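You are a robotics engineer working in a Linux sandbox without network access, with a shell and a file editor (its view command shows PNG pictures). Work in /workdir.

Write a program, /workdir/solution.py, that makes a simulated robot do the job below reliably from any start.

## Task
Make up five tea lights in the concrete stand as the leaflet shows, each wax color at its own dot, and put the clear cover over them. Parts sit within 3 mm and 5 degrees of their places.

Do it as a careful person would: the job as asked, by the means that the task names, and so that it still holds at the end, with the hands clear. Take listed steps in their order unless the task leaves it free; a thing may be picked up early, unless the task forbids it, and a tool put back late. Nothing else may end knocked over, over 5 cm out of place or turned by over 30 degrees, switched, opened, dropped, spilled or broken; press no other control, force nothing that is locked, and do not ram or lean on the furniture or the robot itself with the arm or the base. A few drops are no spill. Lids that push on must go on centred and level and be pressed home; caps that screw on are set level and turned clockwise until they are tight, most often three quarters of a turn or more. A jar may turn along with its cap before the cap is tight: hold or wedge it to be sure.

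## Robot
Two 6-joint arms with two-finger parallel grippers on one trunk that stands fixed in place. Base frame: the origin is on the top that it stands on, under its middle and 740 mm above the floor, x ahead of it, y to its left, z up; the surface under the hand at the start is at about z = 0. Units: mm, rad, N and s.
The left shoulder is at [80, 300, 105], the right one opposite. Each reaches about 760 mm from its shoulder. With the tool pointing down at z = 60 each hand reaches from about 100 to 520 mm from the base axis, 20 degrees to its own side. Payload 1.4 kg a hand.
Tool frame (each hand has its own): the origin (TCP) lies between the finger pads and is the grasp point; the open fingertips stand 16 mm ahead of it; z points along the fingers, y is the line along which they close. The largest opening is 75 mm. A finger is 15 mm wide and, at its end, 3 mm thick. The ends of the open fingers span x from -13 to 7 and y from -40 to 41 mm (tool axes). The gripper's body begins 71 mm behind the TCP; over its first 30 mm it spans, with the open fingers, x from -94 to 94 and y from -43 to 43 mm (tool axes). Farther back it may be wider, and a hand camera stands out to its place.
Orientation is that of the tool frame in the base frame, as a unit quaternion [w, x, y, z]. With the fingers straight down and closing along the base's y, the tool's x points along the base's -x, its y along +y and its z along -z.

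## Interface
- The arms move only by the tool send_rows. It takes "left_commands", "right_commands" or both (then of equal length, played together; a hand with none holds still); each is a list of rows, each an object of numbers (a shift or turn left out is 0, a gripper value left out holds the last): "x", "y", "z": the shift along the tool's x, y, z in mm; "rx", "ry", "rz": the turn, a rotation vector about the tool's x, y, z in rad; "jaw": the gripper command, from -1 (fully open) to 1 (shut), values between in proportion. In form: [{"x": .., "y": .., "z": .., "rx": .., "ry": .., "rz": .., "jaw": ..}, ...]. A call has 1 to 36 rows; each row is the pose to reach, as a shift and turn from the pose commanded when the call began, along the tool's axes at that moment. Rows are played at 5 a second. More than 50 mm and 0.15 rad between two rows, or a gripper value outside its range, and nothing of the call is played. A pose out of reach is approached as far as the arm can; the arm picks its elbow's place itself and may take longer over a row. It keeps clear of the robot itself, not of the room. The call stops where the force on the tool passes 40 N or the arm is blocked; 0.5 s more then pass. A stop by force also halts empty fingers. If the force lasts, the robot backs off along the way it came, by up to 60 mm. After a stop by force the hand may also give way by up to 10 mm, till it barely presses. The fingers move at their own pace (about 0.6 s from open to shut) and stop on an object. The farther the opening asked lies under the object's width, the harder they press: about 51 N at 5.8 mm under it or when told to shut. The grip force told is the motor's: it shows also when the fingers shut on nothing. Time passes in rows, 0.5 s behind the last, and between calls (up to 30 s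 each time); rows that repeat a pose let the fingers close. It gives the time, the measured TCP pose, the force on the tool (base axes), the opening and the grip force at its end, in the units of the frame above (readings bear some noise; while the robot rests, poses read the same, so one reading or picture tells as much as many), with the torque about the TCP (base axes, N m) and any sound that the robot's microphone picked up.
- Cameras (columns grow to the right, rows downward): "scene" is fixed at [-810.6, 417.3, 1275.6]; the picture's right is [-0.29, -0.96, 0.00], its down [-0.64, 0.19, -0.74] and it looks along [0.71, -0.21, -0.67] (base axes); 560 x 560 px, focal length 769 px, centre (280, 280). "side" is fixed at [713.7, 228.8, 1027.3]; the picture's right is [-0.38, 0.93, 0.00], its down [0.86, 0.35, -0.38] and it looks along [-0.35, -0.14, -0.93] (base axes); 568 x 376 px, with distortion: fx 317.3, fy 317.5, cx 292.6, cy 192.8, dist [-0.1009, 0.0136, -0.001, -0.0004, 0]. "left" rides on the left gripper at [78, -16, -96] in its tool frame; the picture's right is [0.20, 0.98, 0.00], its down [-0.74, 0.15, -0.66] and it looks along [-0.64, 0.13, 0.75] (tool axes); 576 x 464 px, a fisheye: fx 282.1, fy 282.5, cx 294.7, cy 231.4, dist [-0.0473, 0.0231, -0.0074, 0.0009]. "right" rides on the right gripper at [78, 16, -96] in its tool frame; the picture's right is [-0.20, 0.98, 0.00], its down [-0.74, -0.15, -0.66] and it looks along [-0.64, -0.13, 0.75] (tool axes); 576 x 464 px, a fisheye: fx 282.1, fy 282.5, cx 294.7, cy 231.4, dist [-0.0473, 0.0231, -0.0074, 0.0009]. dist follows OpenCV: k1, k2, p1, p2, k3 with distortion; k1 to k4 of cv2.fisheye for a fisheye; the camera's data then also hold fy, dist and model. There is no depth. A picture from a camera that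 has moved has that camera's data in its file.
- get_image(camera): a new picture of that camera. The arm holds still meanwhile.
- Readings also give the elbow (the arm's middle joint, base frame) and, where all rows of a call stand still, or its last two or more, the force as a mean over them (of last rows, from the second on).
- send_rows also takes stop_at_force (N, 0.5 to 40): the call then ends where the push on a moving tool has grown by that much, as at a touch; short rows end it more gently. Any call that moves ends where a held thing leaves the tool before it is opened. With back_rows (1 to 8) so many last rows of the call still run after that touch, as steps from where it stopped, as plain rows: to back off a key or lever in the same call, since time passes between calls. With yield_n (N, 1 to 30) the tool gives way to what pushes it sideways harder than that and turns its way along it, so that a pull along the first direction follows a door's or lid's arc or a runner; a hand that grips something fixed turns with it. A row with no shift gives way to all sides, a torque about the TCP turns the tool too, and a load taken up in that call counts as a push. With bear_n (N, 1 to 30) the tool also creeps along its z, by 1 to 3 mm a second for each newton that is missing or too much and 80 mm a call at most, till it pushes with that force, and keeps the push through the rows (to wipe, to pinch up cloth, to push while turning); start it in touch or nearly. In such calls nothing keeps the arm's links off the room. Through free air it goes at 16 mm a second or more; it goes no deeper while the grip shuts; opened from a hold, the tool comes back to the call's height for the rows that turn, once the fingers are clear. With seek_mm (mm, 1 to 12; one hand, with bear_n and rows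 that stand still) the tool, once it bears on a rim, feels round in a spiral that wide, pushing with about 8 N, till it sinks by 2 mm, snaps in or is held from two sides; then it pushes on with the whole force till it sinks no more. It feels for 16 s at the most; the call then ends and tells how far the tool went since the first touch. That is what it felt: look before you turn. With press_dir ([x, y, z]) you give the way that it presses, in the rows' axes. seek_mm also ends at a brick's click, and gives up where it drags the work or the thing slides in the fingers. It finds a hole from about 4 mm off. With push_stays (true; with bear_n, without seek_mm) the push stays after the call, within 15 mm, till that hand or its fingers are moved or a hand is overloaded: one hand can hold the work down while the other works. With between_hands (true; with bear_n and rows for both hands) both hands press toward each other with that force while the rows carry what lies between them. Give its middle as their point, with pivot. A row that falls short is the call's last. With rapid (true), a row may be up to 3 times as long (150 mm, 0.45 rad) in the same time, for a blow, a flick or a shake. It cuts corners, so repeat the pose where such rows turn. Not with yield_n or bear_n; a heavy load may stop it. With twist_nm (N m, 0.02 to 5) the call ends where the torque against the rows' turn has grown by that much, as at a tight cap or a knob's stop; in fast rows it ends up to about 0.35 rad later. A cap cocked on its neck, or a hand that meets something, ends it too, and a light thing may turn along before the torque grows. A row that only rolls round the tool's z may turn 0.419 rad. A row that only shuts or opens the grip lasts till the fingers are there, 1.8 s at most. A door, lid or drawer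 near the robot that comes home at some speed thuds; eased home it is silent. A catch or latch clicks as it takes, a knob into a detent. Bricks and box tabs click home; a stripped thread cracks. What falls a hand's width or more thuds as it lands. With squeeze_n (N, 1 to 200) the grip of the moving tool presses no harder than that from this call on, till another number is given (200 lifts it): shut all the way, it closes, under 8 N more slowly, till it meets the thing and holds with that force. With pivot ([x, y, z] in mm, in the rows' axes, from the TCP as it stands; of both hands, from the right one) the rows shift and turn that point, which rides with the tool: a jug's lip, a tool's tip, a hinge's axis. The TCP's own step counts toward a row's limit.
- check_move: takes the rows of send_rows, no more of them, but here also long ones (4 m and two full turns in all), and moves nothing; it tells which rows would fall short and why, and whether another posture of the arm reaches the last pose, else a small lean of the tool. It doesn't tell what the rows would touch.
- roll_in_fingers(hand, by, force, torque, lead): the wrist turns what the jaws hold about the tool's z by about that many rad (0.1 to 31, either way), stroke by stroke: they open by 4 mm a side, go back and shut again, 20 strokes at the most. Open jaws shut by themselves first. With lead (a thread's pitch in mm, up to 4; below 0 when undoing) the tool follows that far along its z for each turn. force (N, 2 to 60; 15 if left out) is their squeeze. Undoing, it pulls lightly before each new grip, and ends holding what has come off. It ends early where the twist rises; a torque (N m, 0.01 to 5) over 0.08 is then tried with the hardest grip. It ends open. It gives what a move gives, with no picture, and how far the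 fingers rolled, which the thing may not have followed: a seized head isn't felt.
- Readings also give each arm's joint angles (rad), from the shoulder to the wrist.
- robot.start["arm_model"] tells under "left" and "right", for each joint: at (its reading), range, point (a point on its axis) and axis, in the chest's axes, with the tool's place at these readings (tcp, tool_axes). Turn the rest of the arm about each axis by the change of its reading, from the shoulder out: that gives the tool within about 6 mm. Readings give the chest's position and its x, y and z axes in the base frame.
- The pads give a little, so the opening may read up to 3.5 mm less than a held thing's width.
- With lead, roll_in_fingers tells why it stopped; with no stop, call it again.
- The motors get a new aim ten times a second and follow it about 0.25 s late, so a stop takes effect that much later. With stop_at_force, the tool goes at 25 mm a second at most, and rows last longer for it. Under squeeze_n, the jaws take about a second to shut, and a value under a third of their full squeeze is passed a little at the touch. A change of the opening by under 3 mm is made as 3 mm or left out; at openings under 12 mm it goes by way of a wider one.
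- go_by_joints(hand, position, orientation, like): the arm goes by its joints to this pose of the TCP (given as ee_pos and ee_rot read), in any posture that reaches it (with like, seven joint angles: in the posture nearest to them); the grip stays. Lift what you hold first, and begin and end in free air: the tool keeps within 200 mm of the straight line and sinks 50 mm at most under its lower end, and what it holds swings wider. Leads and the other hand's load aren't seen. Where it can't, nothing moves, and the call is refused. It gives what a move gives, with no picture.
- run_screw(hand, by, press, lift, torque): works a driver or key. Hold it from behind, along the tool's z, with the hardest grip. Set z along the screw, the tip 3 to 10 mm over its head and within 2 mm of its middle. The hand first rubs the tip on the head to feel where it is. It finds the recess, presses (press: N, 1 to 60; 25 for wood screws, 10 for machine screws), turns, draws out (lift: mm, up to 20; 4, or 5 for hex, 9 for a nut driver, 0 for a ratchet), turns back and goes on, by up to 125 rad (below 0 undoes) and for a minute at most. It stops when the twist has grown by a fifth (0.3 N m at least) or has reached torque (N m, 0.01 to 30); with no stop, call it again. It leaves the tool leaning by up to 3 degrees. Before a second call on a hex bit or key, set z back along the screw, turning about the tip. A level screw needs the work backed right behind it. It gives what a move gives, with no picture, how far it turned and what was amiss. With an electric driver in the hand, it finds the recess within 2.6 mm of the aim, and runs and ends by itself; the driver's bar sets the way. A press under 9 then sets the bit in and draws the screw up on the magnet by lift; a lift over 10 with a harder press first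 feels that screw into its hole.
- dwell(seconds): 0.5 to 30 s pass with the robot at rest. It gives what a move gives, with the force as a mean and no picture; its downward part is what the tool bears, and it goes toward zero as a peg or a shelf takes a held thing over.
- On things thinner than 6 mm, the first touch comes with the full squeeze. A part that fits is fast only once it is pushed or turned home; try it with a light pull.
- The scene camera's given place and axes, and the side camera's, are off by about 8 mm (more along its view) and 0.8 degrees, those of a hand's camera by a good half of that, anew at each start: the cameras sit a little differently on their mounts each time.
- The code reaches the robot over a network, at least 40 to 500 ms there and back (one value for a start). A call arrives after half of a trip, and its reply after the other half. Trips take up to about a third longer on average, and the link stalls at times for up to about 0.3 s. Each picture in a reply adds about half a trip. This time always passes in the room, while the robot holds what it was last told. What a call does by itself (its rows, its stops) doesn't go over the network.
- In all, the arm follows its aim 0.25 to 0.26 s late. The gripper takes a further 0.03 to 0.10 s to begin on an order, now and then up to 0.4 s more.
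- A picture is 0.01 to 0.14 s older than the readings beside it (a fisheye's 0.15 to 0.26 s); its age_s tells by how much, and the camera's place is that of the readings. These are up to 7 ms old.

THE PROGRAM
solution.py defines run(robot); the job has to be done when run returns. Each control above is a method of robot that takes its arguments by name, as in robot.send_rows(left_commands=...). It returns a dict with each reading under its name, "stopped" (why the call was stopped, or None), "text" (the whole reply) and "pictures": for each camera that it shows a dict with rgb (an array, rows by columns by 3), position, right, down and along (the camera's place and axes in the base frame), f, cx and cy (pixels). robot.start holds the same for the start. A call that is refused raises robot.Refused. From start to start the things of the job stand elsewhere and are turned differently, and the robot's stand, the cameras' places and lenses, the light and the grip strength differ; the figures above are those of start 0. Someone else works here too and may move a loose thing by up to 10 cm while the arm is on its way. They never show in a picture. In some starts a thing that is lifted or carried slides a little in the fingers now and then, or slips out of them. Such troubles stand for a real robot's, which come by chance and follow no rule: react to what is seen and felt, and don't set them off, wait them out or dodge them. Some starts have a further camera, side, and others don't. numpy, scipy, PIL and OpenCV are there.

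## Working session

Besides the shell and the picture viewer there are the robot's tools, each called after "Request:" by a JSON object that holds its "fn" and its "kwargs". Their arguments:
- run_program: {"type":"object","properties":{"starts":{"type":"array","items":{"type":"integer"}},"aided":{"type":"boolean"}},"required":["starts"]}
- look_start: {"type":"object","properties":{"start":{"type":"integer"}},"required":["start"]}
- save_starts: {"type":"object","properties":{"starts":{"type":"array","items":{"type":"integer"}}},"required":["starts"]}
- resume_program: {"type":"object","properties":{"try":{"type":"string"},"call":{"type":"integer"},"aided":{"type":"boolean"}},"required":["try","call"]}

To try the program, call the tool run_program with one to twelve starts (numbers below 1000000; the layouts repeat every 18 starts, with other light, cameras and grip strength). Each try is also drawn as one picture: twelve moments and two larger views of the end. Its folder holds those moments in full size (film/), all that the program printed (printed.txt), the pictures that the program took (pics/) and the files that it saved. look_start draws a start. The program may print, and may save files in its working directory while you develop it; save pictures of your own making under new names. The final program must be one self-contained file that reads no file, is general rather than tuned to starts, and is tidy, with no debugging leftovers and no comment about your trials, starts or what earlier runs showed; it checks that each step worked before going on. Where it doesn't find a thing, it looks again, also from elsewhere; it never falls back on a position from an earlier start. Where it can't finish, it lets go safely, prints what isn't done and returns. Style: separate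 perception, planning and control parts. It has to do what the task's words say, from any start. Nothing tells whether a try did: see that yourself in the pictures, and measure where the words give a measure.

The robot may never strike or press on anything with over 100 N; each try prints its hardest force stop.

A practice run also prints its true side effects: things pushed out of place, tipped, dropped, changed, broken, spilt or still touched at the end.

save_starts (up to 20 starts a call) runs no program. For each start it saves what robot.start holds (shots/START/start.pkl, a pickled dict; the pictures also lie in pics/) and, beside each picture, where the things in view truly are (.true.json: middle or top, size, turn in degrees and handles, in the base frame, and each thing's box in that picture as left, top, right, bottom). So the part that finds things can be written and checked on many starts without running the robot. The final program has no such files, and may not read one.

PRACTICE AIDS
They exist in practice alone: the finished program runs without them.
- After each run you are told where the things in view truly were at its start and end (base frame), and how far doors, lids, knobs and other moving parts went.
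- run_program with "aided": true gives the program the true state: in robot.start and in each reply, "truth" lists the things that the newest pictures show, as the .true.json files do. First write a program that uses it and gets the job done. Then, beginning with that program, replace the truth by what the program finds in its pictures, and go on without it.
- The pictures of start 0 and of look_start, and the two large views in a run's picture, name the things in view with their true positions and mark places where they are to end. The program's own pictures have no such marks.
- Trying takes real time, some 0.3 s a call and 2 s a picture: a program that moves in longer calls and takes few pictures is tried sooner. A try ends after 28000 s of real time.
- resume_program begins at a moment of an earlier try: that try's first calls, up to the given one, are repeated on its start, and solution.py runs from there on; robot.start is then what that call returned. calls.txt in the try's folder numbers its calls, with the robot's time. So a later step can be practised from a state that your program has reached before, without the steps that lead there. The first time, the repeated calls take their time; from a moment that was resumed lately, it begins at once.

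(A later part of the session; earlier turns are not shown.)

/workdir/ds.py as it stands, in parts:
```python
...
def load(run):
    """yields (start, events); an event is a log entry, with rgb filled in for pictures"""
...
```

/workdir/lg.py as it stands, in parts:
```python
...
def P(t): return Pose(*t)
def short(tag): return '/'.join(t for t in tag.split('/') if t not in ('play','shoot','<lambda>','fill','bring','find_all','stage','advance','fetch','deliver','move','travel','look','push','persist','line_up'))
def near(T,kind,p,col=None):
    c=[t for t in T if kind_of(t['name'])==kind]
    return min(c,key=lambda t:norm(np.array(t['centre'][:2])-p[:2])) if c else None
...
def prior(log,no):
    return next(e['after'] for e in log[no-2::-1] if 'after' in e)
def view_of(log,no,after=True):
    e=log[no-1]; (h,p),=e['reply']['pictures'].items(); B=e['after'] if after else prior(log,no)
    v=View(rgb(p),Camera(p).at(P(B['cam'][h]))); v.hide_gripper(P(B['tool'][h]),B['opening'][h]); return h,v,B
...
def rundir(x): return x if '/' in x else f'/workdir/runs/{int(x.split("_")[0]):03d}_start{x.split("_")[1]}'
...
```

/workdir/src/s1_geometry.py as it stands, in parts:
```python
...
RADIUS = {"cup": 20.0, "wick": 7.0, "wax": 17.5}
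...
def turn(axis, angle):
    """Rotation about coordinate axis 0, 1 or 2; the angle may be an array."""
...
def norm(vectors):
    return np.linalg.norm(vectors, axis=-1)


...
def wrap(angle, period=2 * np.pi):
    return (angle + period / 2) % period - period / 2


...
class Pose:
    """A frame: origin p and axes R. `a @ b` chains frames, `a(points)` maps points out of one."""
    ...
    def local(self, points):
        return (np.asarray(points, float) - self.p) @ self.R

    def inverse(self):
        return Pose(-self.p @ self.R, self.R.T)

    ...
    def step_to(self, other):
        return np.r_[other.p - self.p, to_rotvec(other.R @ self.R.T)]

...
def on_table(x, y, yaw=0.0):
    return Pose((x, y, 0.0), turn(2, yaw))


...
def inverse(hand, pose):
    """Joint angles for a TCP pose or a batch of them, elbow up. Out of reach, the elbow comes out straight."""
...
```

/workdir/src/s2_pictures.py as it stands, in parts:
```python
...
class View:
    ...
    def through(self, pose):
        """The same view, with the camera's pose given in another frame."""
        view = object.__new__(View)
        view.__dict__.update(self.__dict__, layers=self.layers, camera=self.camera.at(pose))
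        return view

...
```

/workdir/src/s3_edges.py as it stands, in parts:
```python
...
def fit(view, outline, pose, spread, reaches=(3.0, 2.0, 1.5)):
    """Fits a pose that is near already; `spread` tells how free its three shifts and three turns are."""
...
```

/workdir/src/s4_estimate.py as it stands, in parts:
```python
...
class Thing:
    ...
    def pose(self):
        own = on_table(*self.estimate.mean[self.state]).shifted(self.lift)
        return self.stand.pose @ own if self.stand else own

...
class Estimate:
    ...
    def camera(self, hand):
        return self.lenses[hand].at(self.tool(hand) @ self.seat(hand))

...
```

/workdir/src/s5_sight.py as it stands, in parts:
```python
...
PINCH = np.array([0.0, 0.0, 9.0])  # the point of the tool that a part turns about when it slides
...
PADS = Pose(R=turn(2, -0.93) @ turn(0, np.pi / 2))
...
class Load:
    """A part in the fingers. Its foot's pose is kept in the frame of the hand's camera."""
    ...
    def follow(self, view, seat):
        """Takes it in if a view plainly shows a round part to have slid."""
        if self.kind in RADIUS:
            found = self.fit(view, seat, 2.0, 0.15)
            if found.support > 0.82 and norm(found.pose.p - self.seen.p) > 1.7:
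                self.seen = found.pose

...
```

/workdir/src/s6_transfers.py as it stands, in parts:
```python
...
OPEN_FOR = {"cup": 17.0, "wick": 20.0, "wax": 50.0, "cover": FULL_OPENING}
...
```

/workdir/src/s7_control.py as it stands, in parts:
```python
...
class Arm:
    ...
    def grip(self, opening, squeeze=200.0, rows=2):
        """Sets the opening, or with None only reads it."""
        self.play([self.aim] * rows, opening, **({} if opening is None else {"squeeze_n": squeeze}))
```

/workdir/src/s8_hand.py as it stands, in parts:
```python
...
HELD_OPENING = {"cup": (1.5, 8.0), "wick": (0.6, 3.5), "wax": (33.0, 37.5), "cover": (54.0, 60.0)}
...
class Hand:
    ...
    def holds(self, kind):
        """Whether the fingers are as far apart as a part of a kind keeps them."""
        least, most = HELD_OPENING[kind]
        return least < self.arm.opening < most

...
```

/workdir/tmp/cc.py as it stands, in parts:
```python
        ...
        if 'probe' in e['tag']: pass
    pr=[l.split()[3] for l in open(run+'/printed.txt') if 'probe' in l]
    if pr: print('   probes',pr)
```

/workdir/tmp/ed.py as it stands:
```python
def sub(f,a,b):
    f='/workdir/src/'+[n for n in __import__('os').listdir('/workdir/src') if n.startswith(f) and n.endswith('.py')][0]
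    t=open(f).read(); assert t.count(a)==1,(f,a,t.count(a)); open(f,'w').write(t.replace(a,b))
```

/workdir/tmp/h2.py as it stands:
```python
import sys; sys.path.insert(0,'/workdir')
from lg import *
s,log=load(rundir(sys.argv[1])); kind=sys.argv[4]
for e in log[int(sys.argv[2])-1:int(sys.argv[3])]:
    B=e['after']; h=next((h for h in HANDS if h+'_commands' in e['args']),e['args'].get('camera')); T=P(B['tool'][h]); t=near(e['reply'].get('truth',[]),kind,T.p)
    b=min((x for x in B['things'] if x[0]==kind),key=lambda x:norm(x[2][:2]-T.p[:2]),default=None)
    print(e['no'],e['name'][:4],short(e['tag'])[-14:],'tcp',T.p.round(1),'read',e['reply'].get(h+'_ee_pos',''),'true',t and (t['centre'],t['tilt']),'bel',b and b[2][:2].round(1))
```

```bash
cd /workdir && grep -H "isn't in the fingers\|slipped out" runs/0{17,21,23,27,31,32,33}_*/printed.txt | sed 's/runs\///; s/\/printed.txt//; s/Setback: the//' | cut -c1-70; echo; grep -c "has slid" runs/0{27,31,32,33}_*/printed.txt | grep -v ":0" | sed 's/runs\///; s/\/printed.txt//' | tr '\n' ' '
```

```text
023_start115:#440  wax isn't in the fingers.
033_start173:#197  cup isn't in the fingers.

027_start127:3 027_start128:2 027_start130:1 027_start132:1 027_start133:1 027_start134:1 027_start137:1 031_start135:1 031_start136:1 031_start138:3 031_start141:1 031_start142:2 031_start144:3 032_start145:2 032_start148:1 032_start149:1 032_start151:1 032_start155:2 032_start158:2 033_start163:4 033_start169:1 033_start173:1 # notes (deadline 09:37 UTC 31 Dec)
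```

```bash
cd /workdir; python3 lg.py 33_173 190 200 | cut -c1-140;  python3 lg.py 33_173 354 364 | cut -c1-140; python3 tmp/h2.py 33_173 192 199 cup | cut -c1-170;python3 tmp/h2.py 33_163 305 318 wick | cut -c1-150
```

```text
190    PIC pick/pick_far/approach/sight
191 l pick/pick_far/approach/glide 13 [-0.2 -1.1  0.6] tcp [731.5 103.   21. ] p46 op 17.2 g 0.1 F [-1.3, -0.1, -0.3] 
192    PIC pick/pick_far/approach/sight
193 l pick/pick_far/approach/glide 13 [-0.2  0.4 -0.3] tcp [731.2 103.7  24.9] p46 op 17.2 g 0.0 F [-14.9, 4.9, -0.8] 
194    PIC pick/pick_far/approach/sight
195 l pick/pick_far 29 [  0.1 -13.4  -1.2] tcp [726.6 105.1  19.4] p47 op 17.2 g 0.0 F [5.3, -2.2, 0.1] 
196 l pick/pick_far/grasp/close_on/grip 6 [0. 0. 0.] tcp [726.1 104.8  23.2] p47 op 1.6 g 21.2 F [1.5, -0.7, 0.1] 
197 l pick/pick_far/take_up/withdraw 7 [  0.7  36.4 -26.2] tcp [726.3 104.1  57.2] p47 op 1.2 g 21.5 F [-4.5, 1.4, -1.4] 
198 l recover/grip 2 [0. 0. 0.] tcp [726.3 104.1  57.2] p47 op 1.2 g 21.3 F [-2.8, 1.2, -0.6] 
199 l recover/withdraw 4 [-0.6  1.4 -3.9] tcp [725.4 104.6  59.1] p47 op 1.2 g 20.8 F [12.9, -4.9, 0.0] 
200 r recover/grip 2 [0. 0. 0.] tcp [ 257.1 -259.5  168.8] p7 op 13.7 g 0.1 F [-0.3, 0.3, 1.1] 
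354    PIC pick/take_up
355 l set_down/put_down/go 34 [ 306.7 -215.7 -401.2] tcp [121.4  62.4  86.4] p46 op 1.2 g 7.1 F [-0.6, -0.7, 1.4] 
356    PIC set_down/put_down
357 l set_down/put_down/glide 15 [32.7 -0.2 27.3] tcp [121.3  63.2  54.6] p46 op 1.2 g 6.9 F [0.4, -1.4, 2.2] 
358 l set_down/put_down/glide 13 [14.3 -1.3 11.3] tcp [121.7  63.4  54.6] p46 op 1.2 g 7.2 F [0.4, -0.2, 1.3] 
359 l recover/grip 2 [0. 0. 0.] tcp [121.7  63.4  54.6] p46 op 1.2 g 7.3 F [0.5, -0.6, 2.4] 
360 l recover/withdraw 6 [-26.2   1.  -22. ] tcp [120.9  63.8  85.7] p46 op 1.2 g 7.6 F [1.1, 0.1, -1.3] 
361 r recover/grip 2 [0. 0. 0.] tcp [ 257.  -259.8  169.3] p7 op 13.3 g 0.0 F [-0.1, 1.2, 0.3] 
362 l put_in/go 20 [-109.2  169.6  136.2] tcp [333.1 -51.2  86.2] p46 op 1.2 g 7.8 F [-0.9, 0.1, 1.7] 
363    PIC put_in/sight
364 l put_in/glide 13 [18.5  0.  15.4] tcp [333.5 -49.   59.1] p46 op 1.2 g 7.2 F [0.8, -0.7, 0.0] 
192 get_ approach/sight tcp [731.5 103.1  21. ] read  true ([759.0, 95.0, 11.0], 0) bel [756.   90.8]
193 send approach/glide tcp [731.2 103.7  24.9] read [731.9, 100.8, 42.1] true ([759.0, 95.0, 11.0], 0) bel [756.   90.8]
194 get_ approach/sight tcp [731.1 103.3  25.1] read  true ([759.0, 95.0, 11.0], 0) bel [756.2  90.8]
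195 send pick/pick_far tcp [726.6 105.1  19.4] read [727.1, 102.5, 36.5] true ([754.0, 95.0, 13.0], 8) bel [756.2  90.8]
196 send /close_on/grip tcp [726.1 104.8  23.2] read [726.5, 102.3, 40.3] true ([758.0, 103.0, 24.0], 56) bel [125.3  76. ]
197 send ke_up/withdraw tcp [726.3 104.1  57.2] read [727.0, 102.7, 74.3] true ([758.0, 103.0, 57.0], 56) bel [125.3  76. ]
198 send recover/grip tcp [726.3 104.1  57.2] read [727.0, 102.7, 74.3] true ([758.0, 103.0, 57.0], 56) bel [758.6  88.4]
199 send cover/withdraw tcp [725.4 104.6  59.1] read [726.2, 103.4, 76.1] true ([756.0, 103.0, 58.0], 56) bel [758.6  88.4]
305 send put_in/go tcp [312.6 -47.2  88.7] read [311.2, -40.2, 85.6] true ([311.0, -52.0, 66.0], 0) bel [331.3 224.7]
306 get_ put_in/sight tcp [312.2 -47.5  88.9] read  true ([311.0, -52.0, 66.0], 0) bel [331.3 224.7]
307 send put_in/glide tcp [311.6 -48.   62.1] read [310.8, -40.7, 58.8] true ([310.0, -52.0, 40.0], 0) bel [331.3 224.7]
308 get_ put_in/sight tcp [311.6 -47.7  62.1] read  true ([310.0, -52.0, 39.0], 0) bel [331.3 224.7]
309 send pped_into/grip tcp [311.6 -47.6  62. ] read [310.8, -40.6, 58.7] true ([310.0, -52.0, 39.0], 0) bel [331.3 224.7]
310 send recover/grip tcp [311.6 -47.6  62. ] read [310.8, -40.6, 58.7] true ([310.0, -52.0, 39.0], 0) bel [331.3 224.7]
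311 send cover/withdraw tcp [310.9 -47.5  86.8] read [310.6, -39.7, 83.6] true ([310.0, -52.0, 64.0], 0) bel [331.3 224.7]
312 send recover/grip tcp [ 260.  -279.1  170.4] read [256.6, -279.3, 170.3] true ([262.0, -53.0, 28.0], 0) bel [621.3  33. ]
313 send put_in/go tcp [311.9 -47.5  87. ] read [310.9, -40.9, 83.2] true ([312.0, -53.0, 65.0], 4) bel [331.3 224.7]
314 get_ put_in/sight tcp [311.9 -47.6  87.1] read  true ([312.0, -53.0, 65.0], 4) bel [331.3 224.7]
315 send pped_into/grip tcp [311.9 -47.6  87. ] read [310.9, -40.9, 83.1] true ([312.0, -53.0, 65.0], 4) bel [331.3 224.7]
316 send recover/grip tcp [311.9 -47.6  87. ] read [310.9, -40.9, 83.1] true ([312.0, -53.0, 65.0], 4) bel [331.3 224.7]
317 send cover/withdraw tcp [311.6 -46.9  90.3] read [310.9, -39.9, 86.4] true ([311.0, -53.0, 68.0], 3) bel [331.3 224.7]
318 send recover/grip tcp [ 260.1 -279.   170.6] read [256.6, -279.1, 170.5] true ([262.0, -53.0, 28.0], 0) bel [621.3  33. ]
```

```bash
cd /workdir/tmp && python3 - <<'E'
from ed import sub
sub('s5_si','''    def fit(self, view, seat, reach, depth):
        """Fits a round part that may have slid between the pads. The fit's pose is in the camera's frame."""
        view = view.through(PADS @ seat)
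        foot = view.camera.pose @ self.seen
''','''    def fit(self, view, seat, reach, depth, swing=0.0):
        """Fits a round part that may have slid between the pads, from a first `swing`. The pose is in the camera's frame."""
        view = view.through(PADS @ seat)
        foot = PADS @ Pose(PINCH, turn(1, swing)) @ Pose(-PINCH) @ seat @ self.seen
''')
sub('s5_si','''        """Takes it in if a view plainly shows a round part to have slid."""
        if self.kind in RADIUS:
            found = self.fit(view, seat, 2.0, 0.15)
            if found.support > 0.82 and norm(found.pose.p - self.seen.p) > 1.7:
                self.seen = found.pose
''','''        """Takes it in if a view plainly shows a round part to have slid, or to have swung aside."""
        for swing in SWINGS if self.kind in RADIUS else ():
            found = self.fit(view, seat, 2.0, 0.15, swing)
            if found.support > 0.9 and found.seen > 0.5 if swing else found.support > 0.82:
                if norm(found.pose.p - self.seen.p) > 1.7:
                    self.seen = found.pose
                return
''')
sub('s5_si','''# Takes the tool frame''','''SWINGS = (0.0, -0.3, 0.3, -0.5, 0.5, -0.7, 0.7, -0.9, 0.9)  # the turns about it that are tried
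# Takes the tool frame''')
sub('s8_','''    def holds(self, kind):
        """Whether the fingers are as far apart as a part of a kind keeps them."""
        least, most = HELD_OPENING[kind]
        return least < self.arm.opening < most
''','''    @property
    def emptied(self):
        """Whether the load has left the fingers."""
        return self.load is not None and self.arm.opening < 0.6
''')
sub('s8_','''        if self.load and not self.holds(self.load.kind):
            raise Setback''','''        if self.emptied:
            raise Setback''')
sub('s8_','''        if not self.holds(kind):
            self.arm.grip(OPEN_FOR[kind])
        return self.holds(kind)
''','''        least, most = HELD_OPENING[kind]
        holds_well = least < self.arm.opening < most
        if not holds_well:
            self.arm.grip(OPEN_FOR[kind])
        return holds_well
''')
sub('s8_','''        return over and not self.holds(self.load.kind)''','''        return over and self.emptied''')
sub('s8_','''        if self.load and not self.holds(self.load.kind):
            self.scene.lose''','''        if self.emptied:
            self.scene.lose''')
E
cd .. && grep -n "holds(" src/s8_hand.py src/s9_job.py; cat > tmp/w2.py <<'E'
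import sys,glob; sys.path.insert(0,'/workdir')
from lg import *
import time
runs=sorted(glob.glob('/workdir/runs/033_start*'))+[rundir(x) for x in ('23_115','27_133','32_158','21_102')]
C=Counter(); T0=0; ops={}
for run in runs:
    s,log=load(run)
    for e in log:
        B=e.get('after')
        if e['name']!='get_image' or not B or not B['load'] or B['load'][0]=='cover': continue
        B0=prior(log,e['no'])
        if not B0['load']: continue
        kind=B['load'][0]
        h,v,B=view_of(log,e['no']); T=P(B['tool'][h]); seat=T.inverse()@P(B['cam'][h]); L=Load(kind,P(B0['load'][1])); old=L.seen
        ops.setdefault(kind,[]).append(B['opening'][h])
        t0=time.time(); L.follow(v,seat); T0+=time.time()-t0; C[kind]+=1
        d=np.degrees(norm(old.step_to(L.seen)[3:]))
        if L.seen is not old and (d>11 or norm(L.seen.p-P(B['load'][1]).p)>.5):
            t=near(e['reply'].get('truth',[]),kind,T.p)
            print(run[-12:],e['no'],kind,short(e['tag'])[-14:],f'turn {d:.0f} tilt {np.degrees(np.arccos((P(B["cam"][h])@L.seen).R[2,2])):.0f} true',t and t['tilt'])
print(C,T0/sum(C.values()),{k:np.percentile(v,[0,1,50,99,100]) for k,v in ops.items()})
E
python3 tmp/w2.py
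```

```text
033_start169 142 cup put_in/sight turn 3 tilt 3 true 3
033_start169 227 wick put_in/sight turn 31 tilt 32 true 38
033_start169 229 wick put_in/sight turn 30 tilt 30 true 37
033_start169 231 wick put_in/sight turn 30 tilt 30 true 37
033_start169 233 wick put_in/sight turn 31 tilt 31 true 37
033_start169 237 wick put_in/sight turn 29 tilt 29 true 37
033_start172 137 cup _down/put_down turn 34 tilt 34 true 1
033_start173 120 cup pick/take_up turn 27 tilt 26 true 1
033_start174 159 cup put_in/sight turn 70 tilt 70 true 0
023_start115 206 wick find/survey turn 31 tilt 19 true 27
023_start115 216 wick put_in/sight turn 30 tilt 30 true 38
023_start115 218 wick put_in/sight turn 30 tilt 30 true 38
023_start115 220 wick put_in/sight turn 30 tilt 30 true 38
027_start133 209 wick put_in/sight turn 14 tilt 14 true 17
032_start158 82 cup pick/take_up turn 4 tilt 4 true 1
032_start158 471 wax put_in/sight turn 24 tilt 24 true 35
Counter({'wick': 471, 'cup': 447, 'wax': 387}) 0.1290860508593563 {'cup': array([1.6, 1.9, 3.2, 4.3, 4.4]), 'wick': array([ 1. ,  1.1,  1.5,  2. , 74.9]), 'wax': array([34.5, 34.5, 35.1, 35.5, 36.5])}
```

```bash
cd /workdir/tmp && python3 - <<'E'
from ed import sub
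sub('s5_si','''        """Takes it in if a view plainly shows a round part to have slid, or to have swung aside."""
        for swing in SWINGS if self.kind in RADIUS else ():
            found = self.fit(view, seat, 2.0, 0.15, swing)
            if found.support > 0.9 and found.seen > 0.5 if swing else found.support > 0.82:
''','''        """Takes it in if a view plainly shows a round part to have slid, or to have swung aside."""
        for swing in SWINGS[self.kind]:
            found = self.fit(view, seat, 2.0, 0.15, swing)
            if (found.support > 0.9 and found.seen > 0.5) if swing else found.support > 0.82:
''')
sub('s5_si','''SWINGS = (0.0, -0.3, 0.3, -0.5, 0.5, -0.7, 0.7, -0.9, 0.9)  # the turns about it that are tried
''','''WIDE_SWINGS = (0.0, -0.3, 0.3, -0.5, 0.5, -0.7, 0.7, -0.9, 0.9)
SWINGS = {"cup": (0.0,), "wick": WIDE_SWINGS, "wax": WIDE_SWINGS, "cover": ()}  # the turns about it that can be told
''')
E
cd .. && python3 lg.py 32_152 | grep -n "put_cover\|feels" | cut -c1-135 | grep -v PIC | head -30; python3 - <<'E'
import sys; sys.path.insert(0,'/workdir')
from lg import *
s,log=load(rundir('32_152')); last=None
for e in log:
    if 'cover' not in e['tag'] or not e['after']['load']: continue
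    T=e['reply'].get('truth',[]); st=near(T,'stand',np.zeros(3)); c=near(T,'cover',np.zeros(3)); B=e['after']
    if st and c and e['name']=='get_image':
        S=on_table(*st['centre'][:2],np.radians(st['yaw'])); h=e['args']['camera']; F=P(B['cam'][h])@P(B['load'][1]); bs=on_table(*[t for t in B['things'] if t[0]=='stand'][0][2])
        print(e['no'],short(e['tag'])[-14:],'true',S.local(c['centre']).round(),c['tilt'],round(np.degrees(wrap(np.radians(c['yaw']-st['yaw']),np.pi)),1),'bel',(S.R.T@(F([0,0,21])-bs.p)).round(1),round(np.degrees(wrap(F.yaw-bs.yaw,np.pi)),1))
E
```

```text
468:468 r put_cover/go 15 [-48.9  91.5  -3.1] tcp [340.2 -31.3  91.8] p0 op 57.8 g 13.7 F [0.3, -1.2, 0.2] 
470:470 r put_cover/glide 13 [0.1 0.9 4.3] tcp [340.1 -31.1  84. ] p0 op 57.8 g 13.9 F [-1.5, -0.8, -1.2] 
472:472 r put_cover/glide 13 [ 2.6 -4.3 21.5] tcp [336.5 -35.8  63. ] p4 op 57.8 g 14.7 F [0.8, 0.5, -0.7] 
474:474 r put_cover 13 [-0.5 -1.5 13.1] tcp [336.1 -34.7  52.6] p4 op 57.8 g 13.5 F [-1.3, -1.4, -1.3] 
475:475 r put_cover 13 [-7.1  5.9  0.5] tcp [340.3 -32.3  52.1] p3 op 57.8 g 13.6 F [-1.4, -1.2, -0.9] 
477:477 r put_cover 13 [0.9 1.5 5.3] tcp [339.8 -29.9  50. ] p0 op 57.8 g 14.0 F [-1.3, -1.6, 1.1] 
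483:483 r put_cover/go 7 [ 0.5 -0.9  0.9] tcp [339.4 -30.7  88. ] p1 op 57.8 g 13.2 F [-2.1, -1.9, -2.2] 
485:485 r put_cover/glide 13 [0.5 0.3 3.8] tcp [338.2 -30.4  84.2] p0 op 57.8 g 13.8 F [3.2, 2.3, 0.3] 
487:487 r put_cover/glide 13 [ 1.5 -4.  21.5] tcp [336.8 -35.   64.6] p4 op 57.8 g 13.8 F [-0.6, -0.7, -1.5] 
489:489 r put_cover/glide 13 [-0.6 -0.9  1.3] tcp [336.1 -35.9  64.3] p4 op 57.8 g 14.0 F [-0.3, -0.2, -0.8] 
491:491 r put_cover 13 [ 2.5 -1.1 13.3] tcp [335.8 -35.6  54.6] p4 op 57.8 g 13.8 F [-2.8, -2.0, -0.6] 
492:492 r put_cover 13 [-10.9   5.9   0.2] tcp [341.3 -32.6  52.3] p3 op 57.8 g 14.2 F [5.5, 5.9, 1.1] 
494:494 r put_cover 13 [-0.2  1.   5.2] tcp [340.3 -30.4  49.7] p1 op 57.8 g 13.9 F [-1.9, -1.8, -0.8] 
500:500 r put_cover/go 8 [ 1.6 -0.6  0.9] tcp [340.3 -30.6  89.8] p0 op 57.8 g 13.7 F [1.8, 1.5, 0.3] 
502:502 r put_cover/glide 13 [-0.   0.6  3.9] tcp [339.4 -30.5  85.2] p0 op 57.8 g 13.4 F [-1.3, -1.2, -1.3] 
504:504 r put_cover/glide 13 [ 2.3 -4.7 22.1] tcp [337.  -36.   63.3] p4 op 57.8 g 14.2 F [0.1, 0.2, -0.7] 
506:506 r put_cover 13 [ 3.7 -1.6 13.4] tcp [334.6 -36.9  54.2] p4 op 57.8 g 14.1 F [-7.2, -5.7, -1.8] 
507:507 r put_cover 13 [-15.1   6.    0.3] tcp [341.8 -32.9  51.1] p4 op 57.8 g 14.0 F [0.3, 0.6, 0.2] 
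509:509 r put_cover 13 [0.4 1.  5.7] tcp [341.6 -30.   49.2] p1 op 57.8 g 13.2 F [-0.1, -0.2, 1.1] 
538:538 r put_cover/go 15 [-44.4  88.2  -2.2] tcp [339.5 -31.9  89.6] p0 op 57.8 g 14.7 F [2.0, 1.1, 0.8] 
540:540 r put_cover/glide 13 [0.  0.2 3.9] tcp [339.2 -31.4  85.3] p0 op 57.8 g 14.3 F [6.4, 5.9, 1.4] 
542:542 r put_cover/glide 13 [ 2.2 -4.4 21.8] tcp [336.6 -34.8  64.5] p4 op 57.8 g 15.0 F [1.4, -1.1, -1.0] 
544:544 r put_cover/glide 13 [ 0.  -0.3  0.7] tcp [336.3 -37.2  62.7] p4 op 57.8 g 14.5 F [-0.1, 1.1, 0.0] 
546:546 r put_cover/glide 13 [-0.8 -0.5 -0.7] tcp [337.2 -38.   63.3] p4 op 57.8 g 14.1 F [1.1, 1.3, -0.4] 
548:548 r put_cover/glide 13 [ 0.7  0.5 -0.5] tcp [336.4 -37.   63.7] p4 op 57.8 g 14.4 F [2.4, 1.2, 0.3] 
550:550 r put_cover 13 [ 0.1 -0.7 12.9] tcp [336.6 -35.5  52.9] p5 op 57.8 g 14.6 F [-0.2, -1.0, -1.0] 
551:551 r put_cover 13 [-7.3  5.9  0.7] tcp [339.2 -32.8  50.1] p4 op 57.8 g 14.8 F [-0.6, 0.0, -0.5] 
553:553 r put_cover 13 [0.3 0.8 6. ] tcp [338.7 -30.1  47.2] p1 op 57.8 g 14.0 F [0.1, 1.4, -0.1] 
557:557 r leave/feels_seated/go 5 [  0.5  -3.2 -17.1] tcp [340.4 -30.   83.6] p1 op 71.7 g 0.1 F [-0.5, -0.4, -1.2] 
558:558 r leave/feels_seated/grip 2 [0. 0. 0.] tcp [340.5 -30.2  86.6] p1 op 29.7 g 0.0 F [1.3, 0.4, -0.4] 
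```

```bash
cd /workdir && python3 lg.py 32_152 -p 476 478 495 510 552 554
```

```text
(no output)
```

View /workdir/tmp/m.png

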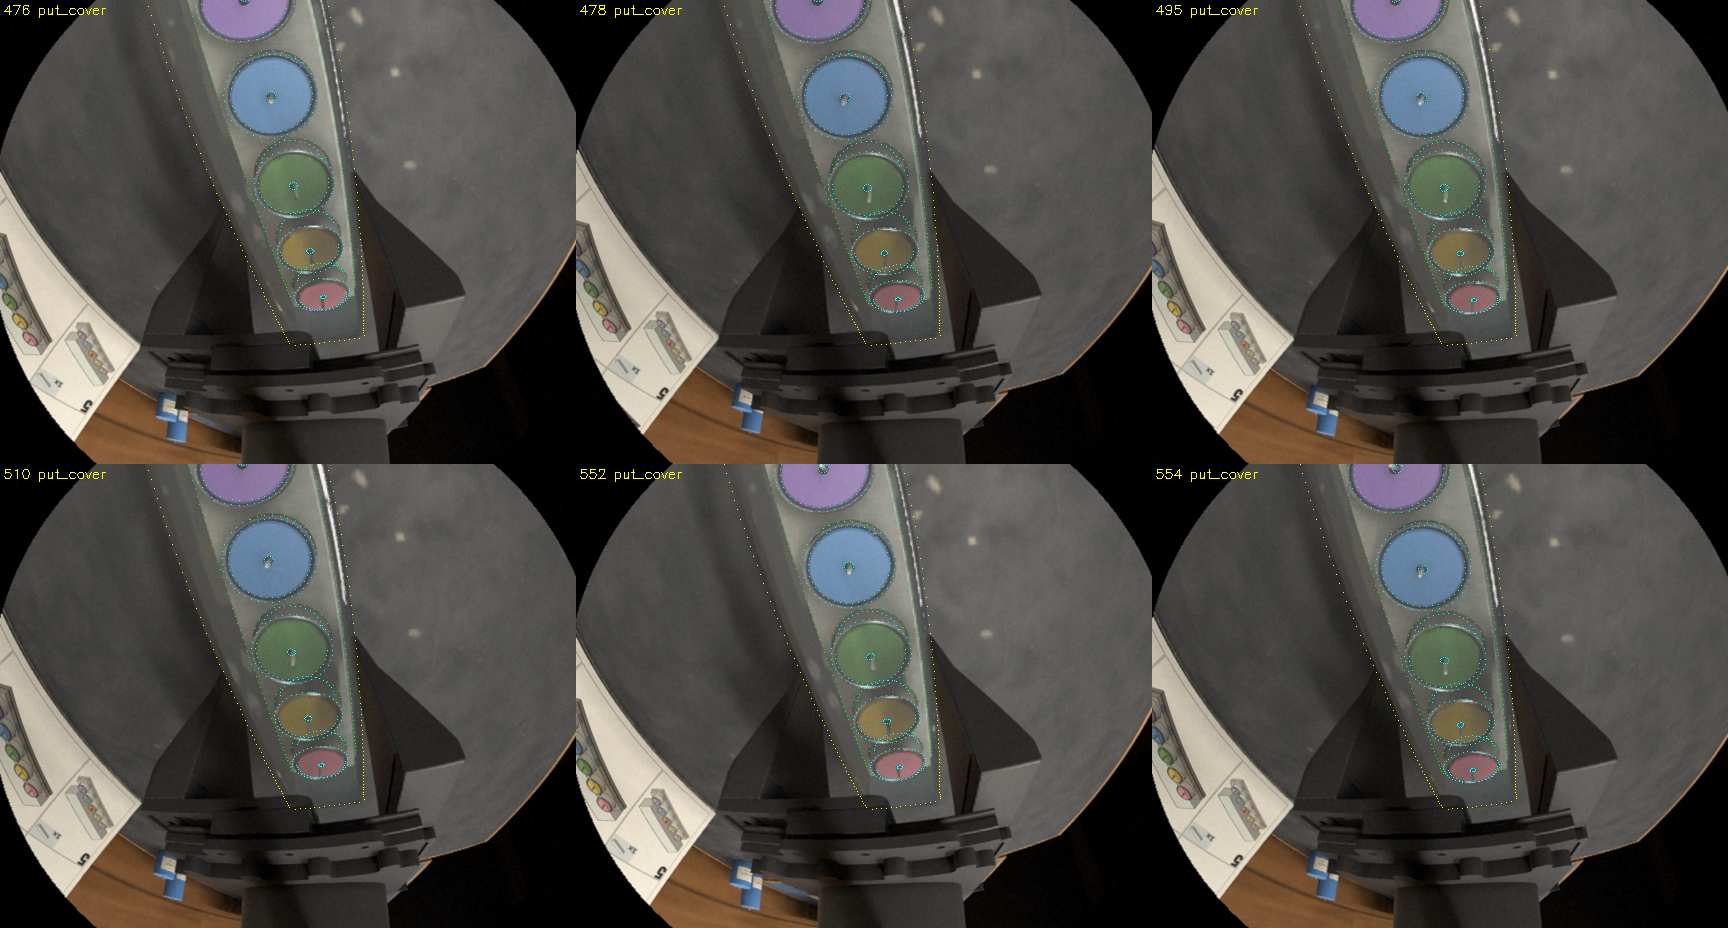

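```bash
cd /workdir && cat src/s2_pictures.py && sed -n '1,/^class Space/p' src/s6_planning.py
```

```text
from s1_geometry import *  # dev
# ======================================================================================
# Perception, part 1: pictures
# ======================================================================================

FISHEYE_RADIUS = 301.0


def polyline(corners, step, closed=False):
    """Points about `step` apart along a line through the corners."""
    corners = np.asarray(corners, float)
    ends = np.roll(corners, -1, 0) if closed else corners[1:]
    return np.vstack([np.linspace(a, b, int(norm(b - a) / step) + 2)[:-1] for a, b in zip(corners, ends)])


def grid(*axes):
    return np.stack(np.meshgrid(*axes, indexing="ij"), -1)


class View:
    """A picture, its camera and a mask of the pixels that aren't known to be hidden."""

    def __init__(self, picture, camera):
        self.raw = picture["rgb"]
        self.camera = camera
        self.clear = np.zeros(self.raw.shape[:2], np.uint8)
        self.clear[2:-2, 2:-2] = 1
        if camera.fisheye:
            rows, columns = np.indices(self.clear.shape)
            self.clear[np.hypot(columns - camera.centre[0], rows - camera.centre[1]) > FISHEYE_RADIUS] = 0

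    def through(self, pose):
        """The same view, with the camera's pose given in another frame."""
        view = object.__new__(View)
        view.__dict__.update(self.__dict__, layers=self.layers, camera=self.camera.at(pose))
        return view

    def hide_polygon(self, points, margin):
        corners = np.clip(self.camera.project(points), -3000, 3000).round().astype(np.int32)
        cv2.fillPoly(self.clear, [corners], 0)
        cv2.polylines(self.clear, [corners], True, 0, 2 * margin)

    def hide_hull(self, points, margin):
        points = points[self.camera.pose.local(points)[:, 2] > 0.0]
        if len(points) > 2:
            hull = cv2.convexHull(self.camera.project(points).astype(np.float32), returnPoints=False)
            self.hide_polygon(points[hull.ravel()], margin)

    def hide_mast(self):
        self.hide_spheres(*mast_spheres(foot=False))
        rim = 51.0 * heading(np.linspace(0.0, 2 * np.pi, 24))
        self.hide_hull(np.vstack([rim, rim + 50.0 * UP]), 1)

    def hide_spheres(self, centres, radii):
        local = self.camera.pose.local(centres)
        for place, pixel, radius in zip(local, self.camera.pixels(local), radii):
            if place[2] > 20.0 and norm(place) > 1.5 * radius:
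                size = 1.1 * self.camera.focal[0] * radius / (norm(place) if self.camera.fisheye else place[2])
                cv2.circle(self.clear, (int(pixel[0]), int(pixel[1])), int(size), 0, -1)

    def hide_leaflet(self, pose, margin):
        foot, top, _ = LEAFLET + [0.0, -margin, 0.0]
        side = np.array([LEAFLET_WIDTH / 2 + margin, 0.0, 0.0])
        points = pose(polyline([foot - side, foot + side, top + side, top - side], 15.0, True))
        local = self.camera.pose.local(points)
        if (local[:, 2] > -0.2 * norm(local)).sum() > 2:
            self.hide_polygon(points[local[:, 2] > -0.2 * norm(local)], 2)

    def hide_gripper(self, tool, opening, margin=3):
        """Masks the fingers and body of the hand that carries the camera."""
        for side in (-1, 1):
            finger = (FINGER + [0.0, opening / 2, 0.0]) * [1, side, 1]
            foot = [[0.0, side * (opening / 2 + 27.0), -75.0], [0.0, side * (opening / 2 - 2.0), -75.0]]
            self.hide_polygon(tool(polyline(np.vstack([finger, foot]), 15.0, True)), margin)
        body = [[-90, -52, -54], [-90, 52, -54], [8, 70, -58], [20, 90, -110], [30, 0, -190], [20, -90, -110], [8, -70, -58]]
        self.hide_polygon(tool(polyline(body, 15.0, True)), margin)

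    def colours(self, pixels, image=None):
        pixels = np.asarray(pixels, np.float32)
        image = self.rgb if image is None else image
        flat = pixels.reshape(-1, 2)
        width = 1024
        padded = np.zeros(((len(flat) // width + 1) * width, 2), np.float32)
        padded[:len(flat)] = flat
        padded = padded.reshape(-1, width, 2)
        found = cv2.remap(image, padded, None, cv2.INTER_LINEAR).reshape((-1,) + image.shape[2:])
        return found[:len(flat)].reshape(pixels.shape[:-1] + image.shape[2:])

    def shows(self, points):
        """Which points lie ahead of the camera and in clear parts of the picture."""
        local = self.camera.pose.local(points)
        return (self.colours(self.camera.pixels(local), self.clear) > 0) & (local[..., 2] > 1.0)

    def shed(self):
        """Frees the memory of the derived images."""
        for name in ("rgb", "balanced", "layers", "slopes"):
            self.__dict__.pop(name, None)

    @cached_property
    def rgb(self):
        return self.raw.astype(np.float32)

    @cached_property
    def well_clear(self):
        return cv2.erode(self.clear, np.ones((35, 35), np.uint8))

    @cached_property
    def table_colour(self):
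        points = grid(np.arange(0.0, 750.0, 12.0), np.arange(-350.0, 560.0, 12.0), [0.0]).reshape(-1, 3)
        colours = self.colours(self.camera.project(points[self.shows(points)]))
        grey = colours[(np.ptp(colours, axis=1) < 0.25 * colours.max(1)) & (colours.min(1) > 25.0)]
        return np.median(grey, 0) if len(grey) > 20 else np.full(3, 70.0)

    @cached_property
    def balanced(self):
        """The picture with the grey table made neutral."""
        return self.rgb * (self.table_colour.mean() / self.table_colour).astype(np.float32)

    @cached_property
    def layers(self):
        """Brightness and colourfulness."""
        return np.dstack([self.balanced.mean(2), np.ptp(self.balanced, axis=2)])

    @cached_property
    def slopes(self):
        """Gradients of the layers, flattened so that faint edges count nearly like strong ones."""
        rows, columns = np.gradient(cv2.GaussianBlur(self.layers, (0, 0), 1.1), axis=(0, 1))
        faint = 0.4 + 0.015 * cv2.GaussianBlur(self.layers[..., 0], (0, 0), 3.0)[..., None]
        size = (np.hypot(rows, columns) + faint) / np.maximum(self.clear[..., None], 1e-6)
        return np.dstack([columns / size, rows / size])[..., [0, 2, 1, 3]].astype(np.float32)


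def find_leaflet(views, robot_points, guess=None):
    """Pose of the leaning leaflet, an obstacle: where its face best covers the paper in the views."""
    foot, top, _ = LEAFLET
    across, up = grid(np.linspace(-0.6, 0.6, 24), np.linspace(-0.13, 1.13, 19)).reshape(-1, 2).T
    sheet = foot + up[:, None] * (top - foot) + across[:, None] * [LEAFLET_WIDTH, 0.0, 0.0]
    weights = np.where((np.abs(across) < 0.5) & (np.abs(up - 0.5) < 0.5), 1.0, -0.5)
    facing = unit(np.cross([1.0, 0.0, 0.0], top - foot))
    papers = []
    for view in views:
        relative = view.rgb / view.table_colour
        paper = (relative.min(2) > 1.45) & (np.ptp(relative, axis=2) < 0.3 * relative.max(2))
        paper = cv2.morphologyEx(paper.astype(np.uint8), cv2.MORPH_CLOSE, np.ones((7, 7), np.uint8))
        papers.append(cv2.GaussianBlur((paper - 0.55).astype(np.float32) * view.clear, (0, 0), 2.0))

    def scores(places, every=1):
        axes, origins = turn(2, places[:, 2]), places[:, None] * [1, 1, 0]
        points = sheet[::every] @ axes.transpose(0, 2, 1) + origins
        total = -50.0 * (leaflet_distance((robot_points - origins) @ axes).min(1) < 0.0)
        for view, paper in zip(views, papers):
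            local = view.camera.pose.local(points)
            slant = (unit(view.camera.pose.p - points) * (axes @ facing)[:, None]).sum(-1)
            seen = view.colours(view.camera.pixels(local), paper) * (local[..., 2] > 1.0)
            total += (seen * np.sqrt(np.clip(slant, 0.0, 1.0))) @ weights[::every] * every
        return total

    if guess is None:
        places = grid(np.arange(150.0, 900.0, 30.0), np.arange(-690.0, 700.0, 30.0), np.arange(0.0, 6.2, 0.2)).reshape(-1, 3)
        faces_work = (heading(places[:, 2] - np.pi / 2)[:, :2] * unit([300.0, 100.0] - places[:, :2])).sum(1) > 0.4
        places = places[faces_work]
        best = places[np.argsort(np.concatenate([scores(some, 5) for some in np.array_split(places, 20)]))[-12:]]
    else:
        best = np.array([[guess.p[0], guess.p[1], guess.yaw]])
    for step in (16.0, 16.0, 8.0, 8.0, 4.0, 4.0, 2.0):
        nearby = best[:, None] + grid(*[[-1, 0, 1]] * 3).reshape(-1, 3) * [step, step, step / 200.0]
        found = scores(nearby.reshape(-1, 3)).reshape(len(best), -1)
        best = nearby[np.arange(len(best)), found.argmax(1)]
    return on_table(*best[found.max(1).argmax()])
from s5_sight import *  # dev
# ======================================================================================
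# Planning, part 1: clearances, routes and viewpoints
# ======================================================================================

TALLEST = 43.0  # a wick in the stand
TRAVEL_GAP = 12.0
SELF_GAP = 22.0  # the robot keeps up to this far from itself, and stalls rather than come nearer
UNREACHABLE = -1000.0


def other(hand):
    return HANDS[1 - HANDS.index(hand)]


def sphere_gaps(centres, radii, others, other_radii):
    """The least gap between each batch entry's spheres and some other spheres."""
    squares = (centres**2).sum(-1)[..., None] + (others**2).sum(-1) - 2.0 * centres @ others.T
    return ((np.sqrt(np.maximum(squares, 0.0)) - other_radii).min(-1) - radii).min(-1)


def fixture_gaps(leaflet, centres, radii):
    """The least gap between each batch entry's spheres and the table, mast, leaflet, wall and the next tables' leaflets."""
    beside = leaflet.local(centres)
    wall = LEAFLET[2, 1] + 25.0 - beside[..., 1] - 0.08 * np.abs(beside[..., 0])
    next_table = max(HALF_TABLE + 80.0, *(abs(leaflet.local(base)[0]) + 205.0 for base in ARM_BASE.values()))
    neighbours = np.maximum(next_table - np.abs(beside[..., 0]), -250.0 - beside[..., 1])
    gaps = np.min([centres[..., 2], leaflet_distance(beside) - 5.0, wall, neighbours], 0) - radii
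    return np.minimum(gaps.min(-1), sphere_gaps(centres, radii, *mast_spheres()) - 5.0)


def stance(hand, angle, out, height, pitch=0.0, roll=0.0):
    """A TCP pose by its bearing from the arm's base, its lean outward and its roll."""
    return Pose(ARM_BASE[hand] + out * heading(angle) + height * UP, tool_axes(angle, pitch) @ turn(2, roll))


@cache
def rest_pose(leaflet, hand):
    """A folded posture that leaves the middle of the table to the other arm."""
    outward = 1.0 if hand == "left" else -1.0
    poses = [stance(hand, outward * angle, 200.0, 170.0, 0.12) for angle in np.arange(0.9, -1.0, -0.05)]
    return max(poses, key=lambda pose: min(fixture_gaps(leaflet, *robot_spheres(hand, inverse(hand, pose), column=False)), 25.0))


class Space:
```

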